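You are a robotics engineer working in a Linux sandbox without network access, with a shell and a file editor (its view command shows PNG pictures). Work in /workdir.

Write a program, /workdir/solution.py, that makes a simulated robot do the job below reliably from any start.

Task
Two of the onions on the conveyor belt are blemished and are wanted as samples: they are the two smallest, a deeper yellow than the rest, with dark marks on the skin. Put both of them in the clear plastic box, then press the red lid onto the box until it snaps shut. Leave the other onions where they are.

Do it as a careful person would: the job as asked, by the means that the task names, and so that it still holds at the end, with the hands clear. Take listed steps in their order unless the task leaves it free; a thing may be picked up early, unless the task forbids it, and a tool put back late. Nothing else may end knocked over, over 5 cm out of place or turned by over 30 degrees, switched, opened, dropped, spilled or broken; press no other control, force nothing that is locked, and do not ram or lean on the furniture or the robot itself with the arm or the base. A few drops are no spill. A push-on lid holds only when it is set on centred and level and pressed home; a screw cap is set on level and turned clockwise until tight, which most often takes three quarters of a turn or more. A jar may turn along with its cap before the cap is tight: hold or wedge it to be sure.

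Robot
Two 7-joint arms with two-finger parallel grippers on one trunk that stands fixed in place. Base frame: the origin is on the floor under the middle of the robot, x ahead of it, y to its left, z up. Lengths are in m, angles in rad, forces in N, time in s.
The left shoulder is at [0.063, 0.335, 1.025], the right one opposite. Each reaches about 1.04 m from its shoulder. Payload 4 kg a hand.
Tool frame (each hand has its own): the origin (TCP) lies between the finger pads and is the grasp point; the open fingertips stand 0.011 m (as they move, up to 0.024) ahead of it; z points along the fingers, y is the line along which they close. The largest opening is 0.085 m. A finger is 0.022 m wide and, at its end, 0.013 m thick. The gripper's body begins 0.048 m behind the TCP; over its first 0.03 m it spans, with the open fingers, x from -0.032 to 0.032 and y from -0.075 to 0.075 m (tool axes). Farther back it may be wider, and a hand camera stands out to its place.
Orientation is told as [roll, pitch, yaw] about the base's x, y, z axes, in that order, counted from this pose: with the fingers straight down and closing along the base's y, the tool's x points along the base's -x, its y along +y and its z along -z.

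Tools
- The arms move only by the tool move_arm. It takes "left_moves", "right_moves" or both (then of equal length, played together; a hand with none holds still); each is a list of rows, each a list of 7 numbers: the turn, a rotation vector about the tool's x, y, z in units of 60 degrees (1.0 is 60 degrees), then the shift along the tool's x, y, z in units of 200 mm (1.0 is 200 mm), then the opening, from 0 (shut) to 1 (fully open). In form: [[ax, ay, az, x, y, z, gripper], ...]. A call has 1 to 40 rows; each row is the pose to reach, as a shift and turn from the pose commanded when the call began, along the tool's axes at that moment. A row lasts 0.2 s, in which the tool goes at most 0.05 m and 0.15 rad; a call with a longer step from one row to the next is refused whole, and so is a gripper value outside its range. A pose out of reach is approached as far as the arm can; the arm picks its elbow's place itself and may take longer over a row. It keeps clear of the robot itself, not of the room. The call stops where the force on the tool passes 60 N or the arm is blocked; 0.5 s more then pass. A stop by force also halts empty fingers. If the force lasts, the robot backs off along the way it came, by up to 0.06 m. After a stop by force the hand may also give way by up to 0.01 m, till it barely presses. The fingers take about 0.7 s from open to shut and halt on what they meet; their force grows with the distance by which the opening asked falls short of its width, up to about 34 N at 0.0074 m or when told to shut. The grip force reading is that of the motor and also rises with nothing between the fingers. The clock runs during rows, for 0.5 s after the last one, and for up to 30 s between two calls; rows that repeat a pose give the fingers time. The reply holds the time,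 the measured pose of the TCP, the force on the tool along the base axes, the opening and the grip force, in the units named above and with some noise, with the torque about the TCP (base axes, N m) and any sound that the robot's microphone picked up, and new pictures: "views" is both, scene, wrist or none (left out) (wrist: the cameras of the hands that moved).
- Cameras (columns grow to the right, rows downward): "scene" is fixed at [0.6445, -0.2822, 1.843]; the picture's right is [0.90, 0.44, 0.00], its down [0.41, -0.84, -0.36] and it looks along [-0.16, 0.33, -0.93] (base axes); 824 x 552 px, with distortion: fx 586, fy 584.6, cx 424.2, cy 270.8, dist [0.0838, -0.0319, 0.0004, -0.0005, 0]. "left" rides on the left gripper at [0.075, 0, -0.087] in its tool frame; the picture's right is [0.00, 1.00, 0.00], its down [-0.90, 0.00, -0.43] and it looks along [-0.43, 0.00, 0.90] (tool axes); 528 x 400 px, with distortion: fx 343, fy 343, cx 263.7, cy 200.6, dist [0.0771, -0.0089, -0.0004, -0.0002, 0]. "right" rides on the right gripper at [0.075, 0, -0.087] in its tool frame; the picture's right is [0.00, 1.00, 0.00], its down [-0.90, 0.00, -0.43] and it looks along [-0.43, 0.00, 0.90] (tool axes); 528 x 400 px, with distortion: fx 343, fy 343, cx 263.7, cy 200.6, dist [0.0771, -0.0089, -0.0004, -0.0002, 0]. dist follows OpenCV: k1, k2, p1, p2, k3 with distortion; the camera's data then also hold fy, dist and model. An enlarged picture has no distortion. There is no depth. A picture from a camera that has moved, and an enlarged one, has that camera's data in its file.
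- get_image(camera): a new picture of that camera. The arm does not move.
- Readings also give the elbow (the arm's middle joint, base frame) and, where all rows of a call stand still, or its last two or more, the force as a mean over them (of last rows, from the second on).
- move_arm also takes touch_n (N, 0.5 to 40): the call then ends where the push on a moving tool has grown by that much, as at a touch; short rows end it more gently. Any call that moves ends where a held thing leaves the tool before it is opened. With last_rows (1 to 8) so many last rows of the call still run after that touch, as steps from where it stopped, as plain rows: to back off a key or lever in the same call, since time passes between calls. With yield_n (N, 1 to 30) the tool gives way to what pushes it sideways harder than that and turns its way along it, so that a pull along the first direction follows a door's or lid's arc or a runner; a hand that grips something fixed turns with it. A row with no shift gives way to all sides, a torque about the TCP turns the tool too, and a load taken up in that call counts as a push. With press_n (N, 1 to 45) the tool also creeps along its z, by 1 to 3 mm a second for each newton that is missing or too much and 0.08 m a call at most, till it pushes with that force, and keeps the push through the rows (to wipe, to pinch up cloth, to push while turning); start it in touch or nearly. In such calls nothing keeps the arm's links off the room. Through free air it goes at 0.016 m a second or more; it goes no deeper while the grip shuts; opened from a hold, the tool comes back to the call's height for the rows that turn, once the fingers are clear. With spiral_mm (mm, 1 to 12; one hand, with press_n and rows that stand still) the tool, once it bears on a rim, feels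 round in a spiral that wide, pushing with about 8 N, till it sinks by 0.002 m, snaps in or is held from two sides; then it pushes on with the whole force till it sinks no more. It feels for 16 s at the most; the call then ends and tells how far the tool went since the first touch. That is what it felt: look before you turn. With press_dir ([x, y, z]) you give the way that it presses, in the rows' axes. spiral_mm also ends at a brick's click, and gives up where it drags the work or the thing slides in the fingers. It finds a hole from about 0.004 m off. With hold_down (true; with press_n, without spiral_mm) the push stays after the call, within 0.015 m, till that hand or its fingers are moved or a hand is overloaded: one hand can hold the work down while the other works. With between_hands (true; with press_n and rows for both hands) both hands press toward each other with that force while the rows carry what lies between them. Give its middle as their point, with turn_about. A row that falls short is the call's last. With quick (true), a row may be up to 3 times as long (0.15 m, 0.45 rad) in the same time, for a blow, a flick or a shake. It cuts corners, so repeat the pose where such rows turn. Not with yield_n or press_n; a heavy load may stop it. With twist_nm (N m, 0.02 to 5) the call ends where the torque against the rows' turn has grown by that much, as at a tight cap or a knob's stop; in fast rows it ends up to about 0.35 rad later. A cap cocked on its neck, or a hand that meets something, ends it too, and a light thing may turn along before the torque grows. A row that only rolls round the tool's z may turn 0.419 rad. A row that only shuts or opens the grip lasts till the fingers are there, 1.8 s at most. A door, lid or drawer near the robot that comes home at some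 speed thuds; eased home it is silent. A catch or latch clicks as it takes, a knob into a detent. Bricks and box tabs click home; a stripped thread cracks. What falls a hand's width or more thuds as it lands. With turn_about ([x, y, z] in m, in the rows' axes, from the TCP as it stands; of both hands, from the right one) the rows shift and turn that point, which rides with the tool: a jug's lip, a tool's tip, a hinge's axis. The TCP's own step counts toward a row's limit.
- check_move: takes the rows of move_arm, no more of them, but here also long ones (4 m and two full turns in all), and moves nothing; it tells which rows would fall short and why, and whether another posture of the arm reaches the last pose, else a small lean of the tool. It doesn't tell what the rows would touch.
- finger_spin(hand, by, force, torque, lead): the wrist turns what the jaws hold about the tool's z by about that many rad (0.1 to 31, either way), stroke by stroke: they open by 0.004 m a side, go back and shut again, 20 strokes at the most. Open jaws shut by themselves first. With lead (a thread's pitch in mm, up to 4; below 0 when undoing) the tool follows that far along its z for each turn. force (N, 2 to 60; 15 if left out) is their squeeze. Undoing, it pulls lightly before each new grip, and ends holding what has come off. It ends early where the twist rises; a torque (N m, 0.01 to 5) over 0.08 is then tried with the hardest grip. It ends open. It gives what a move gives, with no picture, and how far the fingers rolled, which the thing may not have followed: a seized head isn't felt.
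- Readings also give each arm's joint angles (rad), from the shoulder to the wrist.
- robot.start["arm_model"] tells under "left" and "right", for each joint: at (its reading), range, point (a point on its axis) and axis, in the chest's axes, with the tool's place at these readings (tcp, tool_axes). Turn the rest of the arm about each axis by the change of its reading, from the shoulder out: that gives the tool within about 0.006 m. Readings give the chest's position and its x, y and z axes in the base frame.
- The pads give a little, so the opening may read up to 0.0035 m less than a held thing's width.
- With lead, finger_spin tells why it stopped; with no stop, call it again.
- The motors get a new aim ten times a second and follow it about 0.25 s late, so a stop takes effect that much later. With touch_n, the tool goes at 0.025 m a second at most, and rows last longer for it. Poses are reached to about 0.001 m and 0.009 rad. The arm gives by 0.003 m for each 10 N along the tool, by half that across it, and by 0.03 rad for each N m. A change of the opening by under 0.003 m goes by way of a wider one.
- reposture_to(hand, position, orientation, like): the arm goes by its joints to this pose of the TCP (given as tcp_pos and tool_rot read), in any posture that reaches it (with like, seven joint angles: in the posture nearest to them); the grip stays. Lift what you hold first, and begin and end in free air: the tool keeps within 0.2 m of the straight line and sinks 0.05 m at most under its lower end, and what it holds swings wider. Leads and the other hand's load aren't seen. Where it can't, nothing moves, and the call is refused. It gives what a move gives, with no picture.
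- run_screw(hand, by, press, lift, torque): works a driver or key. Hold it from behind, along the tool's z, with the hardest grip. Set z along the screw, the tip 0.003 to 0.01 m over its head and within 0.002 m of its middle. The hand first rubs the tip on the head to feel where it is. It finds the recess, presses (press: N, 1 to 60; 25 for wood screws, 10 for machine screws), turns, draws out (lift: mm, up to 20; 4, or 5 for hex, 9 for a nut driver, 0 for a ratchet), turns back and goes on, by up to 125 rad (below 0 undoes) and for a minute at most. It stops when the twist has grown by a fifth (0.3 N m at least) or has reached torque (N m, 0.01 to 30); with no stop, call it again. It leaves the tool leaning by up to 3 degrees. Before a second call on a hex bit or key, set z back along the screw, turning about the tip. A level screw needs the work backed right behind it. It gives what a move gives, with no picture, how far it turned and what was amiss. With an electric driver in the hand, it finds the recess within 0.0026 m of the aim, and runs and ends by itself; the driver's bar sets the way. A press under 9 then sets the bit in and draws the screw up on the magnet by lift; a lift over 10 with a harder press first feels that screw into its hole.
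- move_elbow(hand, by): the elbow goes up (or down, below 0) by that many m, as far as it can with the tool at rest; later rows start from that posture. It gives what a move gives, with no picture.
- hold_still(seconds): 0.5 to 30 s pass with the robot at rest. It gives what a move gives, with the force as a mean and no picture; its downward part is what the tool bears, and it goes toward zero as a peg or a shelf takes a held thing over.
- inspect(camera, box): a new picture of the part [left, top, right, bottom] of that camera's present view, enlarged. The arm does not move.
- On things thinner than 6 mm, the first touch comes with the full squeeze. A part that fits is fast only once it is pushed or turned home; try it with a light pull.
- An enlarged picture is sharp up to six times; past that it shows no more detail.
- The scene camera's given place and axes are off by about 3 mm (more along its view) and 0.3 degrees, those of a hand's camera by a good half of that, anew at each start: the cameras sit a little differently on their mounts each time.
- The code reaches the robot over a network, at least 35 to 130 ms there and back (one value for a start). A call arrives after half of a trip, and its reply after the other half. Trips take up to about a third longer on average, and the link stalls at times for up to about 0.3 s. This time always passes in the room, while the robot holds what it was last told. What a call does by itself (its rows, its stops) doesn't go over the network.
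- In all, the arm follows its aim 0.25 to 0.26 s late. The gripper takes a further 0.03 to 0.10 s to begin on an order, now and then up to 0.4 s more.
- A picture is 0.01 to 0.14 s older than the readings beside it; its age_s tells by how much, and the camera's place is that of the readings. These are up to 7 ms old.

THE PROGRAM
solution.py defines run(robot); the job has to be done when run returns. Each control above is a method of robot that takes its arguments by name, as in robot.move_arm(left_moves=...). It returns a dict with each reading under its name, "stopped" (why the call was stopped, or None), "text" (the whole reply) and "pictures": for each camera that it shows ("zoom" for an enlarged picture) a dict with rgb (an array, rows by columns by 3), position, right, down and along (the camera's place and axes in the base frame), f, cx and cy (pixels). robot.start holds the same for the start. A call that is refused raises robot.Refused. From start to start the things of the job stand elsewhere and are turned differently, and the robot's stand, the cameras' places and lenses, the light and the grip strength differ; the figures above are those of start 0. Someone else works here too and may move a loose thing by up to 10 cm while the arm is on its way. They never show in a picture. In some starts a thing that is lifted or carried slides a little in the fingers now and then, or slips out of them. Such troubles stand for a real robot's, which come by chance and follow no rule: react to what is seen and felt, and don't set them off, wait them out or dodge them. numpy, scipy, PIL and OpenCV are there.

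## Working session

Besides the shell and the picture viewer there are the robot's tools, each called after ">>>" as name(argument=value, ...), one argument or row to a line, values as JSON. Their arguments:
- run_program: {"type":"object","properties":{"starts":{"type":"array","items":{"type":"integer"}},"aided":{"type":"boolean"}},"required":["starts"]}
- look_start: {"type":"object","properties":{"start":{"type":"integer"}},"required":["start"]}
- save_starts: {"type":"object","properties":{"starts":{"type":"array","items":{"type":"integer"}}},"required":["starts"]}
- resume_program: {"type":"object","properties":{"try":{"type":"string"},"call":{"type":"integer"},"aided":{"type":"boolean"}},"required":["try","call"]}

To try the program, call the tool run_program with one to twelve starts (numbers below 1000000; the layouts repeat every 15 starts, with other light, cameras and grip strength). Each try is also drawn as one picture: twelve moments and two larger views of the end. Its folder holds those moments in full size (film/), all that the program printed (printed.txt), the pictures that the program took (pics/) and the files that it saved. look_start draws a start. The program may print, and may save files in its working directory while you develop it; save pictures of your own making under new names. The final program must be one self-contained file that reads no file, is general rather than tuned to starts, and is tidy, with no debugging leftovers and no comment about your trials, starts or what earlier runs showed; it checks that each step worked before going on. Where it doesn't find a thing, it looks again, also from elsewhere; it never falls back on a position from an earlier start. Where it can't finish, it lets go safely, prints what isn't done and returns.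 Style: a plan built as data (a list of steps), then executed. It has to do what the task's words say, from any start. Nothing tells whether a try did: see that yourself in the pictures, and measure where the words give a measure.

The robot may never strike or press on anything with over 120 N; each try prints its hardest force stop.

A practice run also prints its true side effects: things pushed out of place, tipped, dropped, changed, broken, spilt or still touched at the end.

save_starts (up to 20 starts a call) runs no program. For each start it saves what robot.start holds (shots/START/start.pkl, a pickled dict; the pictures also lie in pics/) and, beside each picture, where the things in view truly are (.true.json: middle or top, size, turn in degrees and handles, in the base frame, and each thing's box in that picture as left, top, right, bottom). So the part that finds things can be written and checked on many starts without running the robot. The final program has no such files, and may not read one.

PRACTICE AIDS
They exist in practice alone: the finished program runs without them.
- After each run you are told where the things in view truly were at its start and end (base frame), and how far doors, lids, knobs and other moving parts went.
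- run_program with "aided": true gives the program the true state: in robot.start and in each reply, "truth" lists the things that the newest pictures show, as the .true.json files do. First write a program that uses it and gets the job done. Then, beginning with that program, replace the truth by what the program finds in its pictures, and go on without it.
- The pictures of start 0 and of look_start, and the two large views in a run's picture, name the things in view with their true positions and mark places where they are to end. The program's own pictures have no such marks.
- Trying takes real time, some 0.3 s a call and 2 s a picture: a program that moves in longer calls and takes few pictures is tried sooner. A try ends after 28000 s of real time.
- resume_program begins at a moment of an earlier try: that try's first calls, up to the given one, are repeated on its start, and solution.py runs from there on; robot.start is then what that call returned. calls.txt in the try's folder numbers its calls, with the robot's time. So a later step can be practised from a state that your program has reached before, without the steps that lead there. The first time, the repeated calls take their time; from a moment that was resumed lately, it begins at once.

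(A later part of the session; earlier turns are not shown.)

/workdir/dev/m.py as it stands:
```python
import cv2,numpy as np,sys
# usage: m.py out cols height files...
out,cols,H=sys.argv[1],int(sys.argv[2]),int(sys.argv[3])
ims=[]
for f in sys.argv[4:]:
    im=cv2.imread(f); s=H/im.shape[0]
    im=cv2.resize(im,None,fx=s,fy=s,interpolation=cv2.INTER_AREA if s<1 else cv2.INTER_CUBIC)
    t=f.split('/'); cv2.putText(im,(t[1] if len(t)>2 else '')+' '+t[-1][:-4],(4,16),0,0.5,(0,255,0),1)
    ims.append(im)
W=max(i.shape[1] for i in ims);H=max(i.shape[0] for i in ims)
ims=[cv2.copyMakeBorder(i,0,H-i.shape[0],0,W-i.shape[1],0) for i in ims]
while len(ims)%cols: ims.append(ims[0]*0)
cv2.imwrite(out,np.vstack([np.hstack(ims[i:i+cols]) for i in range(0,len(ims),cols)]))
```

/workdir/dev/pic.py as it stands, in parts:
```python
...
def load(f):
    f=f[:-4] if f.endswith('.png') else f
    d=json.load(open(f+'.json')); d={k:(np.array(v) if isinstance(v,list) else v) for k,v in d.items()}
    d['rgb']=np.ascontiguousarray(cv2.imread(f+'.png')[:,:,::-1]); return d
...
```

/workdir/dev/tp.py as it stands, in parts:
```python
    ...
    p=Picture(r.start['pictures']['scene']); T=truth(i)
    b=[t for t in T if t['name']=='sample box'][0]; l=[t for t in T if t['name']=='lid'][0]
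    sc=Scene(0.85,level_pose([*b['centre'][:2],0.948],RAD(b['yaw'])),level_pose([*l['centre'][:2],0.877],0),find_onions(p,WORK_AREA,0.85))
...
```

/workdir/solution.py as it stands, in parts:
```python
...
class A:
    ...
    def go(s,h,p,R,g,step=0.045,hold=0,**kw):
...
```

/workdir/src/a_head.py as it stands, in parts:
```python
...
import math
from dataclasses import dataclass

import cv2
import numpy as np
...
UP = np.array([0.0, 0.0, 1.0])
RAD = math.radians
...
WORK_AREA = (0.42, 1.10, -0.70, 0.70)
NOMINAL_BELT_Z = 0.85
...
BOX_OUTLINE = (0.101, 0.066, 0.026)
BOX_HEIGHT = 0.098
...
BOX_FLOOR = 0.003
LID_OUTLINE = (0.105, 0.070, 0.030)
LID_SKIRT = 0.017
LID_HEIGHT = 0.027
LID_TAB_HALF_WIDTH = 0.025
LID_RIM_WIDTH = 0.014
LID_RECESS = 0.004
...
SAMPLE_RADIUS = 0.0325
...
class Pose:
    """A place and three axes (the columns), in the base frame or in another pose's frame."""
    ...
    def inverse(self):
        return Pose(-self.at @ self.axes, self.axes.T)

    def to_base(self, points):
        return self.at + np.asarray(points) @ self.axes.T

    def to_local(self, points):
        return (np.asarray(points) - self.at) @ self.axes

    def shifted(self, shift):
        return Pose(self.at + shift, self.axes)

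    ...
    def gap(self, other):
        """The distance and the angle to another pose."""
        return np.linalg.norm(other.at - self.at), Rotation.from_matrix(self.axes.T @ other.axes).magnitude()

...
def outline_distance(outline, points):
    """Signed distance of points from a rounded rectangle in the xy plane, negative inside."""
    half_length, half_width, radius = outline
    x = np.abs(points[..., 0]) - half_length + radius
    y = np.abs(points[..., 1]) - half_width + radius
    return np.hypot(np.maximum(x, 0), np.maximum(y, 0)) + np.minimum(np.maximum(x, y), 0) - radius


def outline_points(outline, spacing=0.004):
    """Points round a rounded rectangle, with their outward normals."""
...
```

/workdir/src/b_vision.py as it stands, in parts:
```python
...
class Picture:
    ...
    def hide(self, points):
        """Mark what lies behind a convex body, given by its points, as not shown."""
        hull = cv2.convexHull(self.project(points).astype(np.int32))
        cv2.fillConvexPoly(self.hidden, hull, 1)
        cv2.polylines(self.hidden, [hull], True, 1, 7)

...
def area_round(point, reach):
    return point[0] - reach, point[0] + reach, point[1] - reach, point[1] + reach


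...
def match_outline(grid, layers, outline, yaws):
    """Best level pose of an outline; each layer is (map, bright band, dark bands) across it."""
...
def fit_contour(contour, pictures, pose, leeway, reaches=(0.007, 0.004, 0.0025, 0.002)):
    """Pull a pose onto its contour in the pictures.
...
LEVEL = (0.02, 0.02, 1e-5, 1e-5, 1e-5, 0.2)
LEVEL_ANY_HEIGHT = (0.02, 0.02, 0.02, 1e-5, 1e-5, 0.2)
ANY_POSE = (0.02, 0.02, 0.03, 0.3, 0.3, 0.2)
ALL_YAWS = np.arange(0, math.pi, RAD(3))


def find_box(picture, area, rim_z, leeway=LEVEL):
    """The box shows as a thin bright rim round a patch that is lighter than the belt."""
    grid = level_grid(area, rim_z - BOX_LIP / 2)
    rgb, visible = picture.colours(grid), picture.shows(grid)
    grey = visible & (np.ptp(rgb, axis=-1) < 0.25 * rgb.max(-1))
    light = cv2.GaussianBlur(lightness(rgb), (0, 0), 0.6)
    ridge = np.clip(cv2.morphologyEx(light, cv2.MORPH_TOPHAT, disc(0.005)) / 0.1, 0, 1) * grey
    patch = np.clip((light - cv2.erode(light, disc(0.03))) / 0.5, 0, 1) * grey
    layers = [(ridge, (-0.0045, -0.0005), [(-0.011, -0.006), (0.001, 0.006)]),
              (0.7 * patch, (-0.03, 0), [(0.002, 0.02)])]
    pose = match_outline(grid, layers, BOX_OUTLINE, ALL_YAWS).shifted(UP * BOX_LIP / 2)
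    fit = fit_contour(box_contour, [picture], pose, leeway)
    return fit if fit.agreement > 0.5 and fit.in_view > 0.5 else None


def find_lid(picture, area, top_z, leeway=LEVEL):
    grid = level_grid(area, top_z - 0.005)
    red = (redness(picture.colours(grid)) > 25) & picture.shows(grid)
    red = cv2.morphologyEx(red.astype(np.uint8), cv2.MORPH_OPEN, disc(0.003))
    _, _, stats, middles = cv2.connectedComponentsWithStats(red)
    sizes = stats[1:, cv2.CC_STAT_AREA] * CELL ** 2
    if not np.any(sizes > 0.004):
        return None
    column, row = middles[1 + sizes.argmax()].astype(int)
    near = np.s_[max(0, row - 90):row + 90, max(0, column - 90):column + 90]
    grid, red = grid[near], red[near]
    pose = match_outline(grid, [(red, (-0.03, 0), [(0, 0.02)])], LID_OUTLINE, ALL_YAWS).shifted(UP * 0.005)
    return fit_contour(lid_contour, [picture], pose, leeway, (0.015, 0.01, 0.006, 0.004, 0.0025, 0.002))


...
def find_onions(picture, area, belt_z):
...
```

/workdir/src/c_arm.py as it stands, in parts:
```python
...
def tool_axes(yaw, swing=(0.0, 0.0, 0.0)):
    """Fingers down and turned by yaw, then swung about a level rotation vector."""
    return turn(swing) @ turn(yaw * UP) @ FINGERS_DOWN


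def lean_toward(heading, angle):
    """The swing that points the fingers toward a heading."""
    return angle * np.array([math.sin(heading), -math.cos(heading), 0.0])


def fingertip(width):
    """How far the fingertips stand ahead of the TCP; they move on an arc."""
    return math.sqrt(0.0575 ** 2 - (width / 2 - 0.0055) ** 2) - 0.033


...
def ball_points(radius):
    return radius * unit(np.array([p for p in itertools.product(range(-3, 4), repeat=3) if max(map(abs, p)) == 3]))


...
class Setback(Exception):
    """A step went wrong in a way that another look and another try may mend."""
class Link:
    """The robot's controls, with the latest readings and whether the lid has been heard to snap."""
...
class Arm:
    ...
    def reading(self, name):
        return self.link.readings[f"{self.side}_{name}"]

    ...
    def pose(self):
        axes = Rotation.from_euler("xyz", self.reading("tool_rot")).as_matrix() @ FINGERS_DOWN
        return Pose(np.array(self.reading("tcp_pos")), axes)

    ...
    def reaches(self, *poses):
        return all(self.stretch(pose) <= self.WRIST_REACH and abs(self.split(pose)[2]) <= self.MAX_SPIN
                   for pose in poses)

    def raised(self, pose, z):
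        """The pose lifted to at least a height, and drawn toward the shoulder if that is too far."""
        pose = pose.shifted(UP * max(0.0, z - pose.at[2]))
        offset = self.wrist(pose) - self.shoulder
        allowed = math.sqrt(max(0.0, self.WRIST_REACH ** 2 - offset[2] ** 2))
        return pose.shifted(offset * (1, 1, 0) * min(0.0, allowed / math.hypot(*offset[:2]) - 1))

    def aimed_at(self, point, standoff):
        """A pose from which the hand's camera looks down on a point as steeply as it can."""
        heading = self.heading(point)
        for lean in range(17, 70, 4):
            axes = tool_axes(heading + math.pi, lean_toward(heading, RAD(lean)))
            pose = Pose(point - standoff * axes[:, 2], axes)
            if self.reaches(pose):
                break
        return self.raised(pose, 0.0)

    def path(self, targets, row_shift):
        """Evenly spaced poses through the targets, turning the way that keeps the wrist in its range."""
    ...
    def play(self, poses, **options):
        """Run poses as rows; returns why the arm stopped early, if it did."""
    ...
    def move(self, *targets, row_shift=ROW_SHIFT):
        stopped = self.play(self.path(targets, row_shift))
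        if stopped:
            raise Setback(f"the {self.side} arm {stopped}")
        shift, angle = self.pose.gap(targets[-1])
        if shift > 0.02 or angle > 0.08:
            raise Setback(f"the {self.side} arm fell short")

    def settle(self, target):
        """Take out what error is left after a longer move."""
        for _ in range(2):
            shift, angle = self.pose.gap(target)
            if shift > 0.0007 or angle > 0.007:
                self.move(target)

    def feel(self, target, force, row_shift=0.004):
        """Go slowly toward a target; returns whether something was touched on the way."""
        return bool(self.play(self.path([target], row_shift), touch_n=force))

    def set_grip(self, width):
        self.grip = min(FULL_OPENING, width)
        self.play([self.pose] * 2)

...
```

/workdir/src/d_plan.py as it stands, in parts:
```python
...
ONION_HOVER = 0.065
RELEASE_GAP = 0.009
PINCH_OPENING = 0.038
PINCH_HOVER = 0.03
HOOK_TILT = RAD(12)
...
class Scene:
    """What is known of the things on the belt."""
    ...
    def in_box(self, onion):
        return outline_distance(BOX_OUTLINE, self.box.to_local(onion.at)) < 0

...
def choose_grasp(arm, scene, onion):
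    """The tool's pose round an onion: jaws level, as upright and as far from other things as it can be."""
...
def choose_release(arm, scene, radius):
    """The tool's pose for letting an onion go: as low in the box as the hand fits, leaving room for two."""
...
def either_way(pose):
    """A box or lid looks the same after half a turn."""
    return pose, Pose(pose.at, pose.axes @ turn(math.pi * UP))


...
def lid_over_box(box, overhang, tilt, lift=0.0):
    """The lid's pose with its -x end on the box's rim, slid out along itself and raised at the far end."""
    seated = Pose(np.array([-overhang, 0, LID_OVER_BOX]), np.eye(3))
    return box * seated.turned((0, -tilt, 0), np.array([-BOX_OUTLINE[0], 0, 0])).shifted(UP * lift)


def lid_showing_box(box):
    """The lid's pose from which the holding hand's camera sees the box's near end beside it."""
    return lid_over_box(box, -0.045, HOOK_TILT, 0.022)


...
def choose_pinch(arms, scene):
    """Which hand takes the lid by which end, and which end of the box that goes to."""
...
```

```bash
cd /workdir && cat > src/e_job.py <<'E'
# ---------------------------------------------------------------- the job

SAMPLES_WANTED = 2
PRESS_FORCE = 22


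def require(condition, problem):
    if not condition:
        raise Setback(problem)


def level_gap(a, b):
    return math.hypot(*(a.at - b.at)[:2])


def same_way(pose, like):
    return min(either_way(pose), key=lambda option: option.gap(like)[1])


def merged(old, new):
    return new + [onion for onion in old if all(level_gap(onion, other) > 0.04 for other in new)]


def rank_samples(onions):
    """(score, onion), best first: small, deep yellow and marked onions score over 1, sound ones under 0."""
    usual_yellow = np.median([onion.yellow for onion in onions]) if onions else 0
    scores = [(onion.yellow - usual_yellow) / 0.04 + (0.034 - max(onion.radius, 0.032)) / 0.00125
              + min(onion.marks, 0.05) / 0.05 for onion in onions]
    return sorted(zip(scores, onions), key=lambda pair: -pair[0])


@dataclass
class Load:
    """What a hand holds: where it was taken from, and the opening that lets it go."""
    arm: Arm
    taken_at: Pose
    width: float
    open_width: float

    @property
    def held(self):
        return self.arm.width > 0.6 * self.width


class Job:
    def __init__(self, robot):
        self.link = Link(robot)
        self.arms = [Arm(self.link, side) for side in ("left", "right")]
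        self.scene = Scene(NOMINAL_BELT_Z, None, None, [])
        self.samples = []
        self.load = None
        self.lid_is_set = False

    # ---- getting about

    def travel(self, arm, target):
        """Go up, across above everything on the belt, and gently down again."""
        above = arm.raised(target, self.scene.carry_z)
        arm.move(arm.raised(arm.pose, self.scene.carry_z), above)
        if above.at[2] > target.at[2] + 0.001:
            require(not arm.feel(target, 4, 0.01), "something is in the hand's way")

    def park(self, arm):
        place = arm.shoulder + (0.24, 0.245 * arm.outward, 0.175)
        if np.linalg.norm(arm.pose.at - place) > 0.03:
            self.travel(arm, Pose(place, tool_axes(arm.heading(place) + math.pi)))

    def use(self, arm, opening=FULL_OPENING):
        """Make room for one hand."""
        for other in self.arms:
            if other is not arm:
                self.park(other)
        arm.grip = opening
        return arm

    def nearest_arm(self, point):
        return min(self.arms, key=lambda arm: np.linalg.norm(point - arm.shoulder))

    def look_from(self, arm, point, standoff):
        self.travel(self.use(arm), arm.raised(arm.aimed_at(point, standoff), self.scene.carry_z))
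        return arm.picture()

    def take_hold(self, arm, width, tolerance):
        open_width = arm.grip
        arm.set_grip(0.0)
        self.load = Load(arm, arm.pose, arm.width, open_width)
        require(abs(arm.width - width) < tolerance, f"the jaws shut to {arm.width:.3f} m instead of {width:.3f} m")

    def release(self, open_width):
        self.load.arm.set_grip(open_width)
        self.load = None

    def let_go(self):
        """Put back whatever is still held."""
        if self.load and self.load.held and self.load.width > 0.005:
            arm, place = self.load.arm, self.load.taken_at
            if np.linalg.norm(arm.pose.at - place.at) > 0.005:
                arm.move(arm.raised(arm.pose, self.scene.carry_z), arm.raised(place, self.scene.carry_z))
                arm.feel(place, 3)
            self.release(self.load.open_width)
        self.load = None

    def clear_hands(self):
        self.let_go()
        for arm in self.arms:
            self.park(arm)

    # ---- looking

    def views(self):
        """The scene camera's picture, then the hands' own from over each part of the belt."""
        self.clear_hands()
        yield self.link.picture("scene")
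        for arm, (x, y) in itertools.product(self.arms, ((0.64, 0.35), (0.86, 0.35), (0.86, 0.08), (0.64, 0.08))):
            yield self.look_from(arm, np.array([x, y * arm.outward, self.scene.belt_z]), 0.33)

    def survey(self):
        """Find the box, the lid and the samples that are still on the belt."""
        scene, box, lid, onions, looked_in = self.scene, None, None, [], False
        boxed = scene.boxed if scene.box else []
        for picture in self.views():
            lid = lid or find_lid(picture, WORK_AREA, scene.belt_z + LID_HEIGHT)
            if lid and scene.box and self.covers_box(lid):
                scene.lid = lid
                self.look_at_lid(self.nearest_arm(lid.at))
                return
            box = box or find_box(picture, WORK_AREA, scene.belt_z + BOX_HEIGHT, LEVEL_ANY_HEIGHT)
            onions = merged(onions, find_onions(picture, WORK_AREA, scene.belt_z))
            if box and not looked_in:
                scene.box, scene.onions, looked_in = box, [], True
                self.look_into_box(self.nearest_arm(box.at))
                boxed = scene.boxed
            if box and lid:
                scene.lid, scene.onions = lid, boxed + [onion for onion in onions if not scene.in_box(onion)]
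                missing = max(0, SAMPLES_WANTED - len(boxed))
                ranked = rank_samples(scene.loose)
                dbg('ranked', ' '.join('%.1f(%.2f,%.2f)' % (s, *o.at[:2]) for s, o in ranked))  #dbg
                self.samples = [onion for score, onion in ranked[:missing] if score > 0.3]
                scores = [score for score, _ in ranked] + [-1.0] * (missing + 1)
                if not missing or scores[missing - 1] > max(0.6, scores[missing] + 0.8):
                    return
        require(box and lid, "the box or the lid is not to be seen")

    def covers_box(self, lid):
        return lid.at[2] > self.scene.belt_z + 0.07 and level_gap(lid, self.scene.box) < 0.13

    def look_into_box(self, arm):
        """Measure the box closely, and with it the belt's height, and see which onions lie in it."""
        scene = self.scene
        picture = self.look_from(arm, scene.box.at, 0.18)
        box = find_box(picture, area_round(scene.box.at, 0.25), scene.box.at[2], LEVEL_ANY_HEIGHT)
        require(box and level_gap(box, scene.box) < 0.04, "the box is not where it was")
        loose = scene.loose
        scene.box, scene.belt_z = box, box.at[2] - BOX_HEIGHT
        seen = find_onions(picture, area_round(box.at, 0.14), scene.belt_z + BOX_FLOOR)
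        scene.onions = loose + [onion for onion in seen if scene.in_box(onion)]
        dbg_pose('box', box, 'sample box'); dbg_onions(scene.boxed)  #dbg

    def look_at_lid(self, arm):
        scene = self.scene
        picture = self.look_from(arm, scene.lid.at, 0.18)
        lid = find_lid(picture, area_round(scene.lid.at, 0.3), scene.lid.at[2])
        require(lid and level_gap(lid, scene.lid) < 0.04, "the lid is not where it was")
        scene.lid = lid
        seated = lid_over_box(scene.box, 0, 0)
        self.lid_is_set = (level_gap(lid, seated) < 0.012 and abs(lid.at[2] - seated.at[2]) < 0.007
                           and same_way(lid, seated).gap(seated)[1] < RAD(5))
        dbg_pose('lid', lid, 'lid')  #dbg

    def find_again(self, picture, onion, tolerance):
        """Bring an onion's place, and those of its neighbours, up to date."""
        scene = self.scene
        seen = find_onions(picture, area_round(onion.at, 0.16), scene.belt_z)
        match = min(seen, key=lambda other: level_gap(other, onion), default=None)
        dbg_onions(seen)  #dbg
        require(match and level_gap(match, onion) < tolerance, "the onion is not where it was")
        onion.at = match.at
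        for other in scene.loose:
            twin = min(seen, key=lambda candidate: level_gap(candidate, other))
            if level_gap(twin, other) < 0.03:
                other.at = twin.at

    def box_beside_load(self, arm, picture):
        """Measure the box from over it with a thing in the hand; returns how far it was off."""
        known = self.scene.box
        box = find_box(picture, area_round(known.at, 0.25), known.at[2], LEVEL, min_view=0.2)
        require(box, "the box is not where it was")
        self.scene.box = same_way(box, known)
        dbg_pose('box beside load', box, 'sample box')  #dbg
        return level_gap(box, known) + 0.1 * self.scene.box.gap(known)[1]

    # ---- the samples

    def put_sample_in_box(self):
        require(self.samples, "no blemished onion is to be seen")
        onion, count = self.samples[0], len(self.scene.boxed)
        releases = {arm: choose_release(arm, self.scene, SAMPLE_RADIUS) for arm in self.arms}
        arm = min(self.arms, key=lambda arm: choose_grasp(arm, self.scene, onion).cost + releases[arm].cost)
        require(releases[arm].pose, "the box is out of reach")
        self.pick_onion(arm, onion)
        self.place_onion(arm, releases[arm].pose)
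        self.look_into_box(arm)
        require(len(self.scene.boxed) > count, "the onion is not in the box")

    def pick_onion(self, arm, onion):
        self.find_again(self.look_from(arm, onion.at, 0.15), onion, 0.025)
        grasp = choose_grasp(arm, self.scene, onion)
        require(grasp.pose, "the onion is out of reach")
        dbg('grasp', arm.side, 'cost %.2f lean %.0f' % (grasp.cost, math.degrees(grasp.pose.tilt)))  #dbg
        self.travel(arm, grasp.pose.shifted(UP * ONION_HOVER))
        self.find_again(arm.picture(), onion, 0.01)
        target = Pose(onion.at, grasp.pose.axes)
        arm.settle(target.shifted(UP * 0.055))
        arm.feel(target, 3, 0.008)
        require(arm.pose.gap(target)[0] < 0.012, "the fingers met something on the way to the onion")
        self.take_hold(arm, 2 * SAMPLE_RADIUS, 0.012)
        self.samples.remove(onion)
        self.scene.onions.remove(onion)

    def place_onion(self, arm, target):
        in_box = self.scene.box.inverse() * target
        for _ in range(3):
            self.travel(arm, arm.raised(self.scene.box * in_box, self.scene.carry_z))
            picture = arm.picture()
            picture.hide(arm.pose.to_base(ball_points(0.04)))
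            if self.box_beside_load(arm, picture) < 0.012:
                break
        else:
            raise Setback("the box does not keep its place")
        target = self.scene.box * in_box
        require(arm.reaches(target), "the box has moved out of reach")
        arm.settle(arm.raised(target, self.scene.carry_z - 0.01))
        arm.feel(target, 3, 0.008)
        dbg('release short by %.4f, width %.4f' % (arm.pose.gap(target)[0], arm.width))  #dbg
        require(self.load.held, "the onion slipped out")
        require(arm.pose.gap(target)[0] < 0.025, "the hand met something on the way into the box")
        self.release(arm.width + RELEASE_GAP + 0.002)
        arm.move(arm.raised(arm.pose, self.scene.carry_z), row_shift=0.015)

    # ---- the lid

    def set_lid_on_box(self):
        self.look_at_lid(self.choose_lid_hold().arm)
        hold = self.choose_lid_hold()
        self.scene.box = hold.box
        self.pick_lid(hold)
        self.hook_lid(hold.arm, self.line_up_lid(hold.arm, hold.pinch))
        self.look_at_lid(hold.arm)
        require(self.lid_is_set, "the lid does not lie centred and level on the box")

    def choose_lid_hold(self):
        hold = choose_pinch(self.arms, self.scene)
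        require(hold.cost < math.inf, "no hand reaches both the lid and the box")
        dbg('pinch', hold.arm.side, 'cost %.2f lean %.0f' % (hold.cost, math.degrees(hold.pinch.tilt)))  #dbg
        return hold

    def pick_lid(self, hold):
        arm = self.use(hold.arm, PINCH_OPENING)
        self.travel(arm, (hold.lid * hold.pinch).shifted(UP * PINCH_HOVER))
        fit = fit_contour(lid_contour, [arm.picture()], hold.lid, LEVEL)
        dbg_pose('lid close %.2f %.2f' % (fit.agreement, fit.in_view), fit.pose, 'lid')  #dbg
        require(fit.agreement > 0.7, "the lid is not where it was")
        target = fit.pose * hold.pinch
        arm.move(target.shifted(UP * 0.015))
        arm.settle(target.shifted(UP * 0.015))
        touched = arm.feel(target.shifted(UP * -0.009), 2, 0.0015)
        dbg('pinch touch', touched, 'dz %.4f' % (arm.pose.at[2] - target.at[2]))  #dbg
        require(touched and arm.pose.gap(target)[0] < 0.008, "the fingers did not find the lid's rim")
        self.take_hold(arm, LID_RIM_WIDTH - 0.002, 0.004)
        arm.move(arm.pose.shifted(UP * PINCH_HOVER), row_shift=0.01)

    def line_up_lid(self, arm, pinch):
        """See the lid and the box's near end in one picture; returns the tool's pose in the lid's frame."""
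        for _ in range(3):
            arm.move(arm.raised(arm.pose, self.scene.carry_z))
            arm.move(lid_showing_box(self.scene.box) * pinch, row_shift=0.03)
            picture = arm.picture()
            fit = fit_contour(lid_contour, [picture], arm.pose * pinch.inverse(), IN_THE_JAWS,
                              (0.012, 0.007, 0.004, 0.0025, 0.002))
            dbg_pose('lid held %.2f %.2f' % (fit.agreement, fit.in_view), fit.pose, 'lid')  #dbg
            dbg_gap('  in jaws', (arm.pose * pinch.inverse()), fit.pose)  #dbg
            require(self.load.held and fit.agreement > 0.6, "the lid has slipped in the fingers")
            picture.hide(fit.pose.to_base(lid_body()))
            if self.box_beside_load(arm, picture) < 0.012:
                return fit.pose.inverse() * arm.pose
        raise Setback("the box does not keep its place")

    def hook_lid(self, arm, pinch):
        """Hook the held end over the rim, which lines box and lid up, and swing the far end down."""
        box = self.scene.box
        arm.move(lid_over_box(box, 0.012, HOOK_TILT, 0.03) * pinch, row_shift=0.02)
        arm.settle(lid_over_box(box, 0.012, HOOK_TILT, 0.012) * pinch)
        expected = lid_over_box(box, 0.012, HOOK_TILT) * pinch
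        touched = arm.feel(expected.shifted(UP * -0.008), 1.5, 0.0015)
        lift = arm.pose.at[2] - expected.at[2]
        dbg('hook touch', touched, 'lift %.4f' % lift)  #dbg
        require(touched and self.load.held and lift < 0.008, "the lid's end did not go over the rim")
        arm.move(*[lid_over_box(box, overhang, HOOK_TILT * share, lift) * pinch
                   for overhang, share in ((0.0, 1), (-0.001, 0.75), (-0.002, 0.5), (-0.003, 0.25), (-0.004, 0))],
                 row_shift=0.002)
        dbg_force(arm)  #dbg
        self.release(PINCH_OPENING)
        arm.move(arm.pose.shifted(UP * PINCH_HOVER), row_shift=0.01)
        self.scene.lid = lid_over_box(box, -0.003, 0)

    def press_lid_shut(self):
        lid = self.scene.lid
        middle = lid.at - UP * LID_RECESS
        arm = self.use(self.nearest_arm(middle), 0.0)
        heading = arm.heading(middle)
        leans = [tool_axes(heading + math.pi, lean_toward(heading, RAD(lean))) for lean in range(0, 60, 4)]
        poses = [Pose(middle - fingertip(0) * axes[:, 2], axes) for axes in leans]
        target = next((pose for pose in poses if arm.reaches(pose.shifted(UP * 0.03))), None)
        require(target, "the box is out of reach")
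        self.travel(arm, target.shifted(UP * 0.025))
        fit = fit_contour(lid_contour, [arm.picture()], lid, LEVEL)
        require(fit.agreement > 0.6, "the lid is not where it was")
        require(arm.feel(target.shifted(UP * -0.01), 2, 0.002), "the fingers did not find the lid")
        dbg('press touch z %.4f' % arm.pose.at[2])  #dbg
        arm.play([arm.pose] * 8, press_n=PRESS_FORCE, press_dir=(-UP @ arm.pose.axes).tolist())
        dbg_force(arm)  #dbg
        arm.play(arm.path([arm.pose.shifted(UP * 0.07)], 0.015))
        self.look_at_lid(arm)
        self.lid_is_set &= self.link.heard_snap
        require(self.link.heard_snap, "the lid did not snap")


@dataclass
class Step:
    goal: str
    action: Callable
    is_done: Callable
    tries: int


PLAN = [
    Step("the first blemished onion is in the box", Job.put_sample_in_box, lambda job: len(job.scene.boxed) >= 1, 8),
    Step("the second blemished onion is in the box", Job.put_sample_in_box, lambda job: len(job.scene.boxed) >= 2, 8),
    Step("the lid lies centred and level on the box", Job.set_lid_on_box, lambda job: job.lid_is_set, 10),
    Step("the lid has snapped shut", Job.press_lid_shut, lambda job: job.link.heard_snap, 5),
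]


def attempt(action, job):
    try:
        action(job)
    except Setback as setback:
        print(f"Setback: {setback}.")
        return False
    return True


def run(robot):
    job = Job(robot)
    tries_left = {step.goal: step.tries for step in PLAN}
    up_to_date = False
    while up_to_date or any(attempt(Job.survey, job) for _ in range(3)):
        step = next((step for step in PLAN if not step.is_done(job)), None)
        if step is None or tries_left[step.goal] == 0:
            break
        tries_left[step.goal] -= 1
        dbg('STEP', step.goal)  #dbg
        up_to_date = attempt(step.action, job)
    any(attempt(Job.clear_hands, job) for _ in range(3))
    undone = [step.goal for step in PLAN if not step.is_done(job)]
    print("Not achieved: " + "; ".join(undone) + "." if undone else "Both samples are in the box and the lid is shut.")
E
python3 - <<'E'
s=open('/workdir/src/b_vision.py').read()
s=s.replace('''ANY_POSE = (0.02, 0.02, 0.03, 0.3, 0.3, 0.2)
''','''ANY_POSE = (0.02, 0.02, 0.03, 0.3, 0.3, 0.2)
IN_THE_JAWS = (0.001, 0.006, 0.0003, 0.01, 0.01, 0.02)
''')
s=s.replace("def find_box(picture, area, rim_z, leeway=LEVEL):","def find_box(picture, area, rim_z, leeway, min_view=0.5):")
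s=s.replace('''    return fit if fit.agreement > 0.5 and fit.in_view > 0.5 else None
''','''    dbg('  find_box %.2f %.2f' % (fit.agreement, fit.in_view))  #dbg
    return fit.pose if fit.agreement > 0.5 and fit.in_view > min_view else None
''')
s=s.replace("def find_lid(picture, area, top_z, leeway=LEVEL):","def find_lid(picture, area, top_z):")
s=s.replace('''    return fit_contour(lid_contour, [picture], pose, leeway, (0.015, 0.01, 0.006, 0.004, 0.0025, 0.002))
''','''    fit = fit_contour(lid_contour, [picture], pose, ANY_POSE, (0.015, 0.01, 0.006, 0.004, 0.0025, 0.002))
    dbg('  find_lid %.2f %.2f' % (fit.agreement, fit.in_view))  #dbg
    return fit.pose if fit.agreement > 0.5 and fit.in_view > 0.5 else None


def lid_body():
    top = outline_points(LID_OUTLINE)[0]
    return np.concatenate([top, top - UP * LID_SKIRT, top[np.abs(top[:, 1]) < LID_TAB_HALF_WIDTH] - UP * LID_HEIGHT])
''')
open('/workdir/src/b_vision.py','w').write(s)
s=open('/workdir/src/a_head.py').read()
s=s.replace("from dataclasses import dataclass\n","from dataclasses import dataclass\nfrom typing import Callable\n")
open('/workdir/src/a_head.py','w').write(s)
s=open('/workdir/src/d_plan.py').read()
s=s.replace("return outline_distance(BOX_OUTLINE, self.box.to_local(onion.at)) < 0","return outline_distance(BOX_OUTLINE, self.box.to_local(onion.at)) < 0")
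open('/workdir/src/d_plan.py','w').write(s)
E
cat > src/z_dbg.py <<'E'


DBG = {'t': 0.0, 'truth': [], 'n': 0}


def dbg(*a):
    print('[%3d %5.1f]' % (DBG['n'], DBG['t']), *a)


def dbg_reply(control, arguments, reply):
    DBG['t'] = reply.get('time_s', DBG['t'])
    DBG['n'] += 1
    if reply.get('truth'):
        DBG['truth'] = reply['truth']
    for line in reply['text'].splitlines():
        if control == 'get_image' or line.startswith(('left_', 'right_', 'chest', 'time', 'left joints', 'right joints')):
            continue
        if 'changed by as much as was asked' not in line:
            dbg('  >', line[:200])


def dbg_pose(tag, pose, name):
    s = '%s at %s yaw %.1f tilt %.1f' % (tag, np.round(pose.at, 4), math.degrees(pose.yaw), math.degrees(pose.tilt))
    for t in DBG['truth']:
        if t['name'] == name:
            c = np.array(t['centre'])
            e = pose.to_base((0, 0, -0.049 if name != 'lid' else -0.0085)) - c
            s += ' | err %s yaw %.1f true tilt %s' % (np.round(e * 1000, 1), (math.degrees(pose.yaw) - t['yaw'] + 90) % 180 - 90, t['tilt'])
    dbg(s)


def dbg_gap(tag, a, b):
    d = a.inverse() * b
    dbg(tag, np.round(d.at * 1000, 1), np.round(np.degrees(Rotation.from_matrix(d.axes).as_rotvec()), 1))


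def dbg_onions(onions):
    out = []
    for o in onions:
        s = '(%.3f,%.3f) d%.1f y%.2f m%.2f e%.2f' % (*o.at[:2], o.radius * 2000, o.yellow, o.marks, o.clear_edge)
        for t in DBG['truth']:
            e = o.at - t['centre']
            if 'onion' in t['name'] and np.linalg.norm(e) < 0.04:
                s += ' %s%s' % ('*' if 'blem' in t['name'] else '', np.round(e * 1000).astype(int))
        out.append(s)
    dbg('  onions', ' ; '.join(out))


def dbg_force(arm):
    dbg('  at', arm.reading('tcp_pos'), 'F', arm.reading('ft_force'), 'T', arm.reading('torque'), 'w', arm.reading('opening'))
E
cat > build.py <<'E'
import sys,re
final=len(sys.argv)>1
s=''.join(open(f'/workdir/src/{n}.py').read() for n in('a_head','b_vision','c_arm','d_plan','e_job'))
if final: s=''.join(l for l in s.splitlines(True) if not l.rstrip().endswith('#dbg'))
else: s+=open('/workdir/src/z_dbg.py').read()
compile(s,'solution.py','exec')
open('/workdir/solution.py','w').write(s)
print(len(s.splitlines()),'lines')
E
python3 build.py
```

```text
1210 lines
```

>>> run_program(
  starts=[0],
  aided=true,
)

```text
start 0: the program crashed; ended at 167 s after 56 calls; force stops 0; side effects: onion is still touched; picture: runs/014_start0/film.png
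truly, at the start (base frame, m): blemished onion middle [0.728, 0.219, 0.882], turned 29.0 degrees; sample box middle [0.547, 0.072, 0.899], turned -144.0 degrees; blemished onion middle [0.757, -0.181, 0.882], turned -65.0 degrees; lid middle [0.59, -0.228, 0.868], turned 0.0 degrees
truly, at the end (base frame, m): blemished onion middle [0.729, 0.219, 0.882], turned 29.0 degrees; sample box middle [0.547, 0.072, 0.899], turned -144.0 degrees; blemished onion middle [0.574, 0.087, 0.886], turned 17.0 degrees; onion middle [0.728, 0.123, 0.885], turned 0.0 degrees; onion middle [0.859, 0.076, 0.881], turned 0.0 degrees; onion middle [0.815, -0.024, 0.887], turned 0.0 degrees
he first blemished onion is in the box
[ 10  42.1]   onions (0.756,-0.181) d66.7 y0.28 m0.05 e0.97 *[-1  0  1] ; (0.814,-0.027) d72.8 y0.29 m0.00 e0.43 [-1 -3 -2]
[ 10  42.1] grasp right cost 0.03 lean 5
[ 13  48.4]   onions (0.755,-0.181) d66.3 y0.28 m0.01 e0.92 *[-2  0  0]
[ 19  59.5]   find_box 0.46 0.49
Setback: the box is not where it was.
[ 25  79.1]   find_lid 1.00 1.00
[ 25  79.1]   find_box 0.95 1.00
[ 27  87.2]   find_box 0.90 0.97
[ 27  87.2] box at [0.5462 0.0739 0.947 ] yaw 35.8 tilt 0.0 | err [-0.8  1.9 -1. ] yaw -0.2 true tilt 0
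[ 27  87.2]   onions 
[ 27  87.2] ranked 5.3(0.75,-0.17) 3.5(0.72,0.23) -0.3(0.86,0.08) -1.1(0.73,0.13) -1.7(0.81,-0.02)
[ 27  87.2] STEP the first blemished onion is in the box
[ 30 101.9]   onions (0.755,-0.180) d66.8 y0.27 m0.05 e0.98 *[-1  0  1] ; (0.814,-0.027) d72.4 y0.28 m0.00 e0.45 [-1 -3 -2]
[ 30 101.9] grasp right cost 0.03 lean 5
[ 33 107.9]   onions (0.755,-0.180) d66.3 y0.28 m0.01 e0.92 *[-1  0  0]
[ 39 119.1]   find_box 1.00 0.28
[ 39 119.1] box beside load at [0.5467 0.0732 0.947 ] yaw 35.8 tilt 0.0 | err [-0.3  1.2 -1. ] yaw -0.2 true tilt 0
[ 42 127.8] release short by 0.0024, width 0.0666
[ 46 134.9]   find_box 0.88 0.83
[ 46 134.9] box at [0.546  0.0726 0.9494] yaw 35.9 tilt 0.0 | err [-1.   0.6  1.4] yaw -0.1 true tilt 0
[ 46 134.9]   onions (0.572,0.087) d65.0 y0.26 m0.05 e0.97 *[-2  0  1]
[ 46 134.9] STEP the second blemished onion is in the box
[ 49 153.0]   onions (0.727,0.125) d70.4 y0.11 m0.01 e1.00 [-1  2  2] ; (0.727,0.220) d63.8 y0.19 m0.00 e0.98 *[-1  1  1]
[ 49 153.0] grasp left cost 0.07 lean 0
[ 52 160.2]   onions (0.728,0.219) d64.6 y0.23 m0.04 e1.00 *[0 0 2] ; (0.730,0.121) d74.9 y0.11 m0.00 e0.47 [ 2 -2  2]
Traceback (most recent call last):
  File "solution.py", line 1157, in run
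    up_to_date = attempt(step.action, job)
  File "solution.py", line 1140, in attempt
    action(job)
    ~~~~~~^^^^^
  File "solution.py", line 994, in put_sample_in_box
    self.pick_onion(arm, onion)
    ~~~~~~~~~~~~~~~^^^^^^^^^^^^
  File "solution.py", line 1012, in pick_onion
    self.scene.onions.remove(onion)
    ~~~~~~~~~~~~~~~~~~~~~~~~^^^^^^^
  File "<string>", line 15, in __eq__
ValueError: The truth value of an array with more than one element is ambiguous. Use a.any() or a.all()
```

View /workdir/runs/014_start0/film.png

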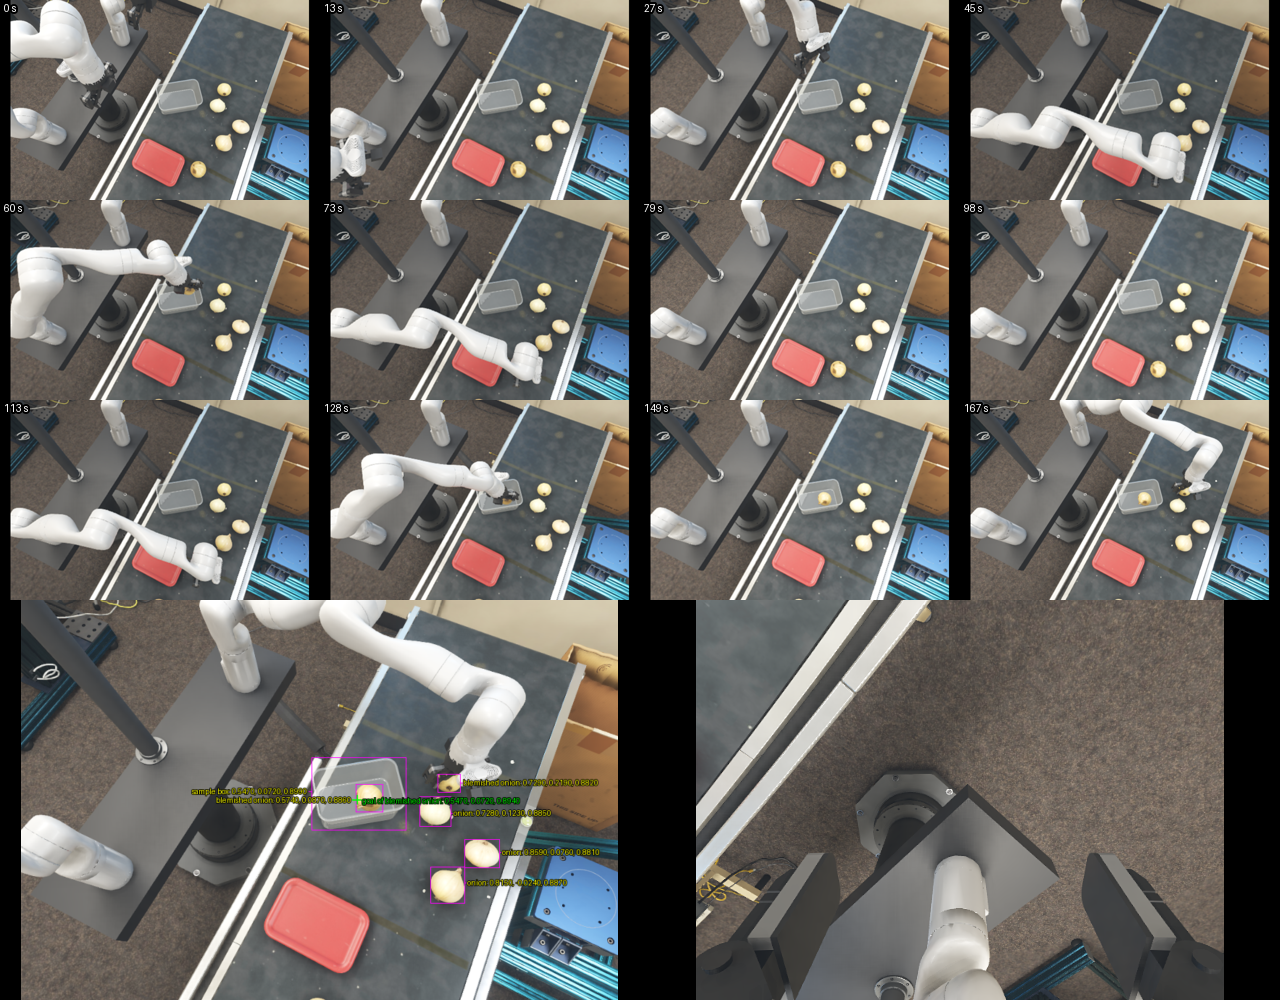

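```bash
cd /workdir && wc -l src/*; head -20 runs/014_start0/printed.txt; ls runs/014_start0/pics/*.png; python3 dev/m.py dev/a.png 3 400 runs/014_start0/pics/{019,039}_right.png runs/014_start0/pics/046_right.png runs/014_start0/pics/{049,052}_left.png runs/014_start0/pics/027_left.png
```

```text
  116 src/a_head.py
  297 src/b_vision.py
  207 src/c_arm.py
  174 src/d_plan.py
  366 src/e_job.py
   50 src/z_dbg.py
 1210 total
[  5  16.8]   find_lid 1.00 1.00
[  5  16.8]   find_box 0.95 1.00
[  7  26.5]   find_box 0.90 0.97
[  7  26.5] box at [0.5462 0.074  0.9471] yaw 35.8 tilt 0.0 | err [-0.8  2.  -0.9] yaw -0.2 true tilt 0
[  7  26.5]   onions 
[  7  26.5] ranked 5.5(0.75,-0.17) 3.7(0.72,0.23) -0.2(0.85,0.08) -1.1(0.73,0.13) -1.6(0.81,-0.02)
[  7  26.5] STEP the first blemished onion is in the box
[ 10  42.1]   onions (0.756,-0.181) d66.7 y0.28 m0.05 e0.97 *[-1  0  1] ; (0.814,-0.027) d72.8 y0.29 m0.00 e0.43 [-1 -3 -2]
[ 10  42.1] grasp right cost 0.03 lean 5
[ 13  48.4]   onions (0.755,-0.181) d66.3 y0.28 m0.01 e0.92 *[-2  0  0]
[ 19  59.5]   find_box 0.46 0.49
Setback: the box is not where it was.
[ 25  79.1]   find_lid 1.00 1.00
[ 25  79.1]   find_box 0.95 1.00
[ 27  87.2]   find_box 0.90 0.97
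[ 27  87.2] box at [0.5462 0.0739 0.947 ] yaw 35.8 tilt 0.0 | err [-0.8  1.9 -1. ] yaw -0.2 true tilt 0
[ 27  87.2]   onions 
[ 27  87.2] ranked 5.3(0.75,-0.17) 3.5(0.72,0.23) -0.3(0.86,0.08) -1.1(0.73,0.13) -1.7(0.81,-0.02)
[ 27  87.2] STEP the first blemished onion is in the box
[ 30 101.9]   onions (0.755,-0.180) d66.8 y0.27 m0.05 e0.98 *[-1  0  1] ; (0.814,-0.027) d72.4 y0.28 m0.00 e0.45 [-1 -3 -2]
runs/014_start0/pics/000_left.png
runs/014_start0/pics/000_right.png
runs/014_start0/pics/000_scene.png
runs/014_start0/pics/007_scene.png
runs/014_start0/pics/010_left.png
runs/014_start0/pics/014_right.png
runs/014_start0/pics/018_right.png
runs/014_start0/pics/026_right.png
runs/014_start0/pics/035_scene.png
runs/014_start0/pics/038_left.png
runs/014_start0/pics/042_right.png
runs/014_start0/pics/046_right.png
runs/014_start0/pics/054_right.png
runs/014_start0/pics/063_right.png
runs/014_start0/pics/067_left.png
runs/014_start0/pics/071_left.png[ WARN:0@0.018] global loadsave.cpp:275 findDecoder imread_('runs/014_start0/pics/019_right.png'): can't open/read file: check file path/integrity
Traceback (most recent call last):
  File "/workdir/dev/m.py", line 6, in <module>
    im=cv2.imread(f); s=H/im.shape[0]
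                          ^^^^^^^^
AttributeError: 'NoneType' object has no attribute 'shape'
```

View /workdir/dev/a.png

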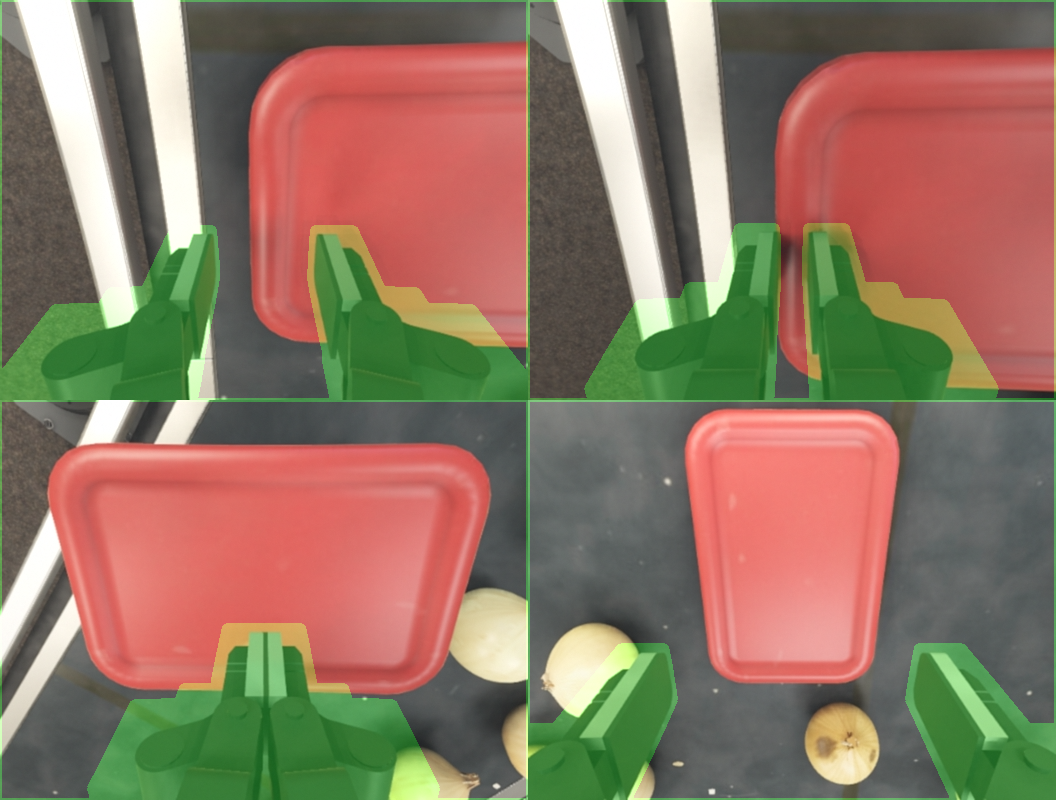

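```bash
cd /workdir && python3 dev/m.py dev/a.png 3 360 runs/014_start0/pics/{026,054,063}_right.png runs/014_start0/pics/{010,067,071}_left.png; cat runs/014_start0/pics/026_right.json | head -c 600
```

```text
{"position": [0.5282, 0.1438, 1.1004], "right": [0.9201, 0.1977, 0.3384], "down": [0.1196, -0.9638, 0.2382], "along": [0.3732, -0.1787, -0.9104], "f": 343.0, "cx": 263.7, "cy": 200.6, "fy": 343.0, "dist": [0.0771, -0.0089, -0.0004, -0.0002, 0], "model": "radial", "age_s": 0.043}
```

View /workdir/dev/a.png

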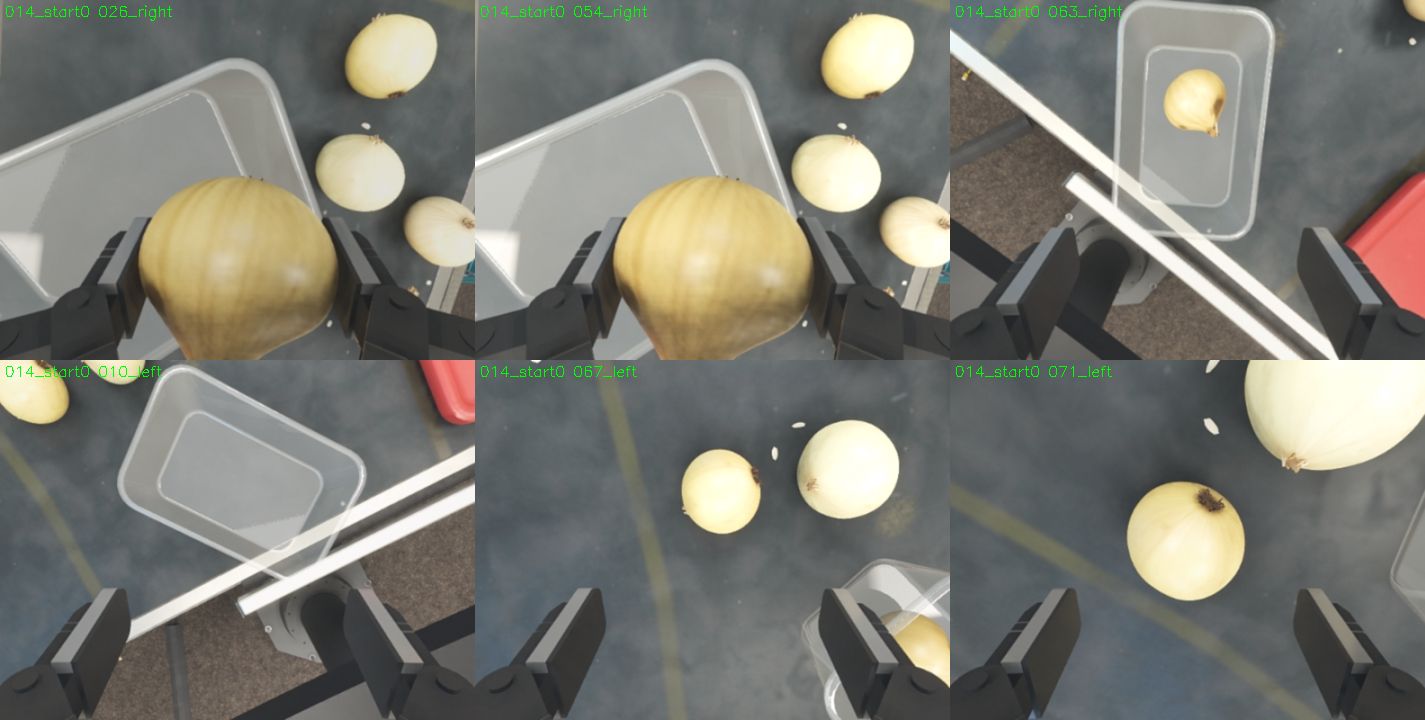

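```bash
cd /workdir && python3 - <<'E'
def sub(f,a,b):
    s=open(f).read(); assert s.count(a)==1,(f,a,s.count(a)); open(f,'w').write(s.replace(a,b))
sub('src/b_vision.py','@dataclass\nclass Onion','@dataclass(eq=False)\nclass Onion')
sub('src/b_vision.py','def find_box(picture, area, rim_z, leeway, min_view=0.5):','def match_box(picture, area, rim_z, yaws):')
sub('src/b_vision.py','''    pose = match_outline(grid, layers, BOX_OUTLINE, ALL_YAWS).shifted(UP * BOX_LIP / 2)
    fit = fit_contour(box_contour, [picture], pose, leeway)
    dbg('  find_box %.2f %.2f' % (fit.agreement, fit.in_view))  #dbg
    return fit.pose if fit.agreement > 0.5 and fit.in_view > min_view else None
''','''    return match_outline(grid, layers, BOX_OUTLINE, yaws).shifted(UP * BOX_LIP / 2)


def find_box(picture, area, rim_z):
    fit = fit_contour(box_contour, [picture], match_box(picture, area, rim_z, ALL_YAWS), LEVEL_ANY_HEIGHT)
    dbg('  find_box %.2f %.2f' % (fit.agreement, fit.in_view))  #dbg
    return fit.pose if fit.agreement > 0.5 and fit.in_view > 0.5 else None


def follow_box(picture, known):
    """Find the box from a part of its rim, where it was last seen or not far from there."""
    fit = fit_contour(box_contour, [picture], known, LEVEL)
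    dbg('  follow_box %.2f %.2f' % (fit.agreement, fit.in_view))  #dbg
    if fit.agreement < 0.8:
        guess = match_box(picture, area_round(known.at, 0.25), known.at[2], known.yaw + np.radians(range(-45, 46, 3)))
        fit = max(fit, fit_contour(box_contour, [picture], guess, LEVEL), key=lambda option: option.agreement)
        dbg('  follow_box wide %.2f %.2f' % (fit.agreement, fit.in_view))  #dbg
    return fit.pose if fit.agreement > 0.7 and fit.in_view > 0.1 else None
''')
sub('src/e_job.py',"scene.belt_z + BOX_HEIGHT, LEVEL_ANY_HEIGHT)","scene.belt_z + BOX_HEIGHT)")
sub('src/e_job.py',"scene.box.at[2], LEVEL_ANY_HEIGHT)","scene.box.at[2])")
sub('src/e_job.py',"""        box = find_box(picture, area_round(known.at, 0.25), known.at[2], LEVEL, min_view=0.2)
        require(box, "the box is not where it was")
        self.scene.box = same_way(box, known)
""","""        box = follow_box(picture, known)
        require(box, "the box is not where it was")
        self.scene.box = box
""")
sub('src/c_arm.py',"pose = Pose(point - standoff * axes[:, 2], axes)","pose = Pose(point - standoff * axes @ (-0.11, 0, 1), axes)")
E
python3 build.py
```

```text
1224 lines
```

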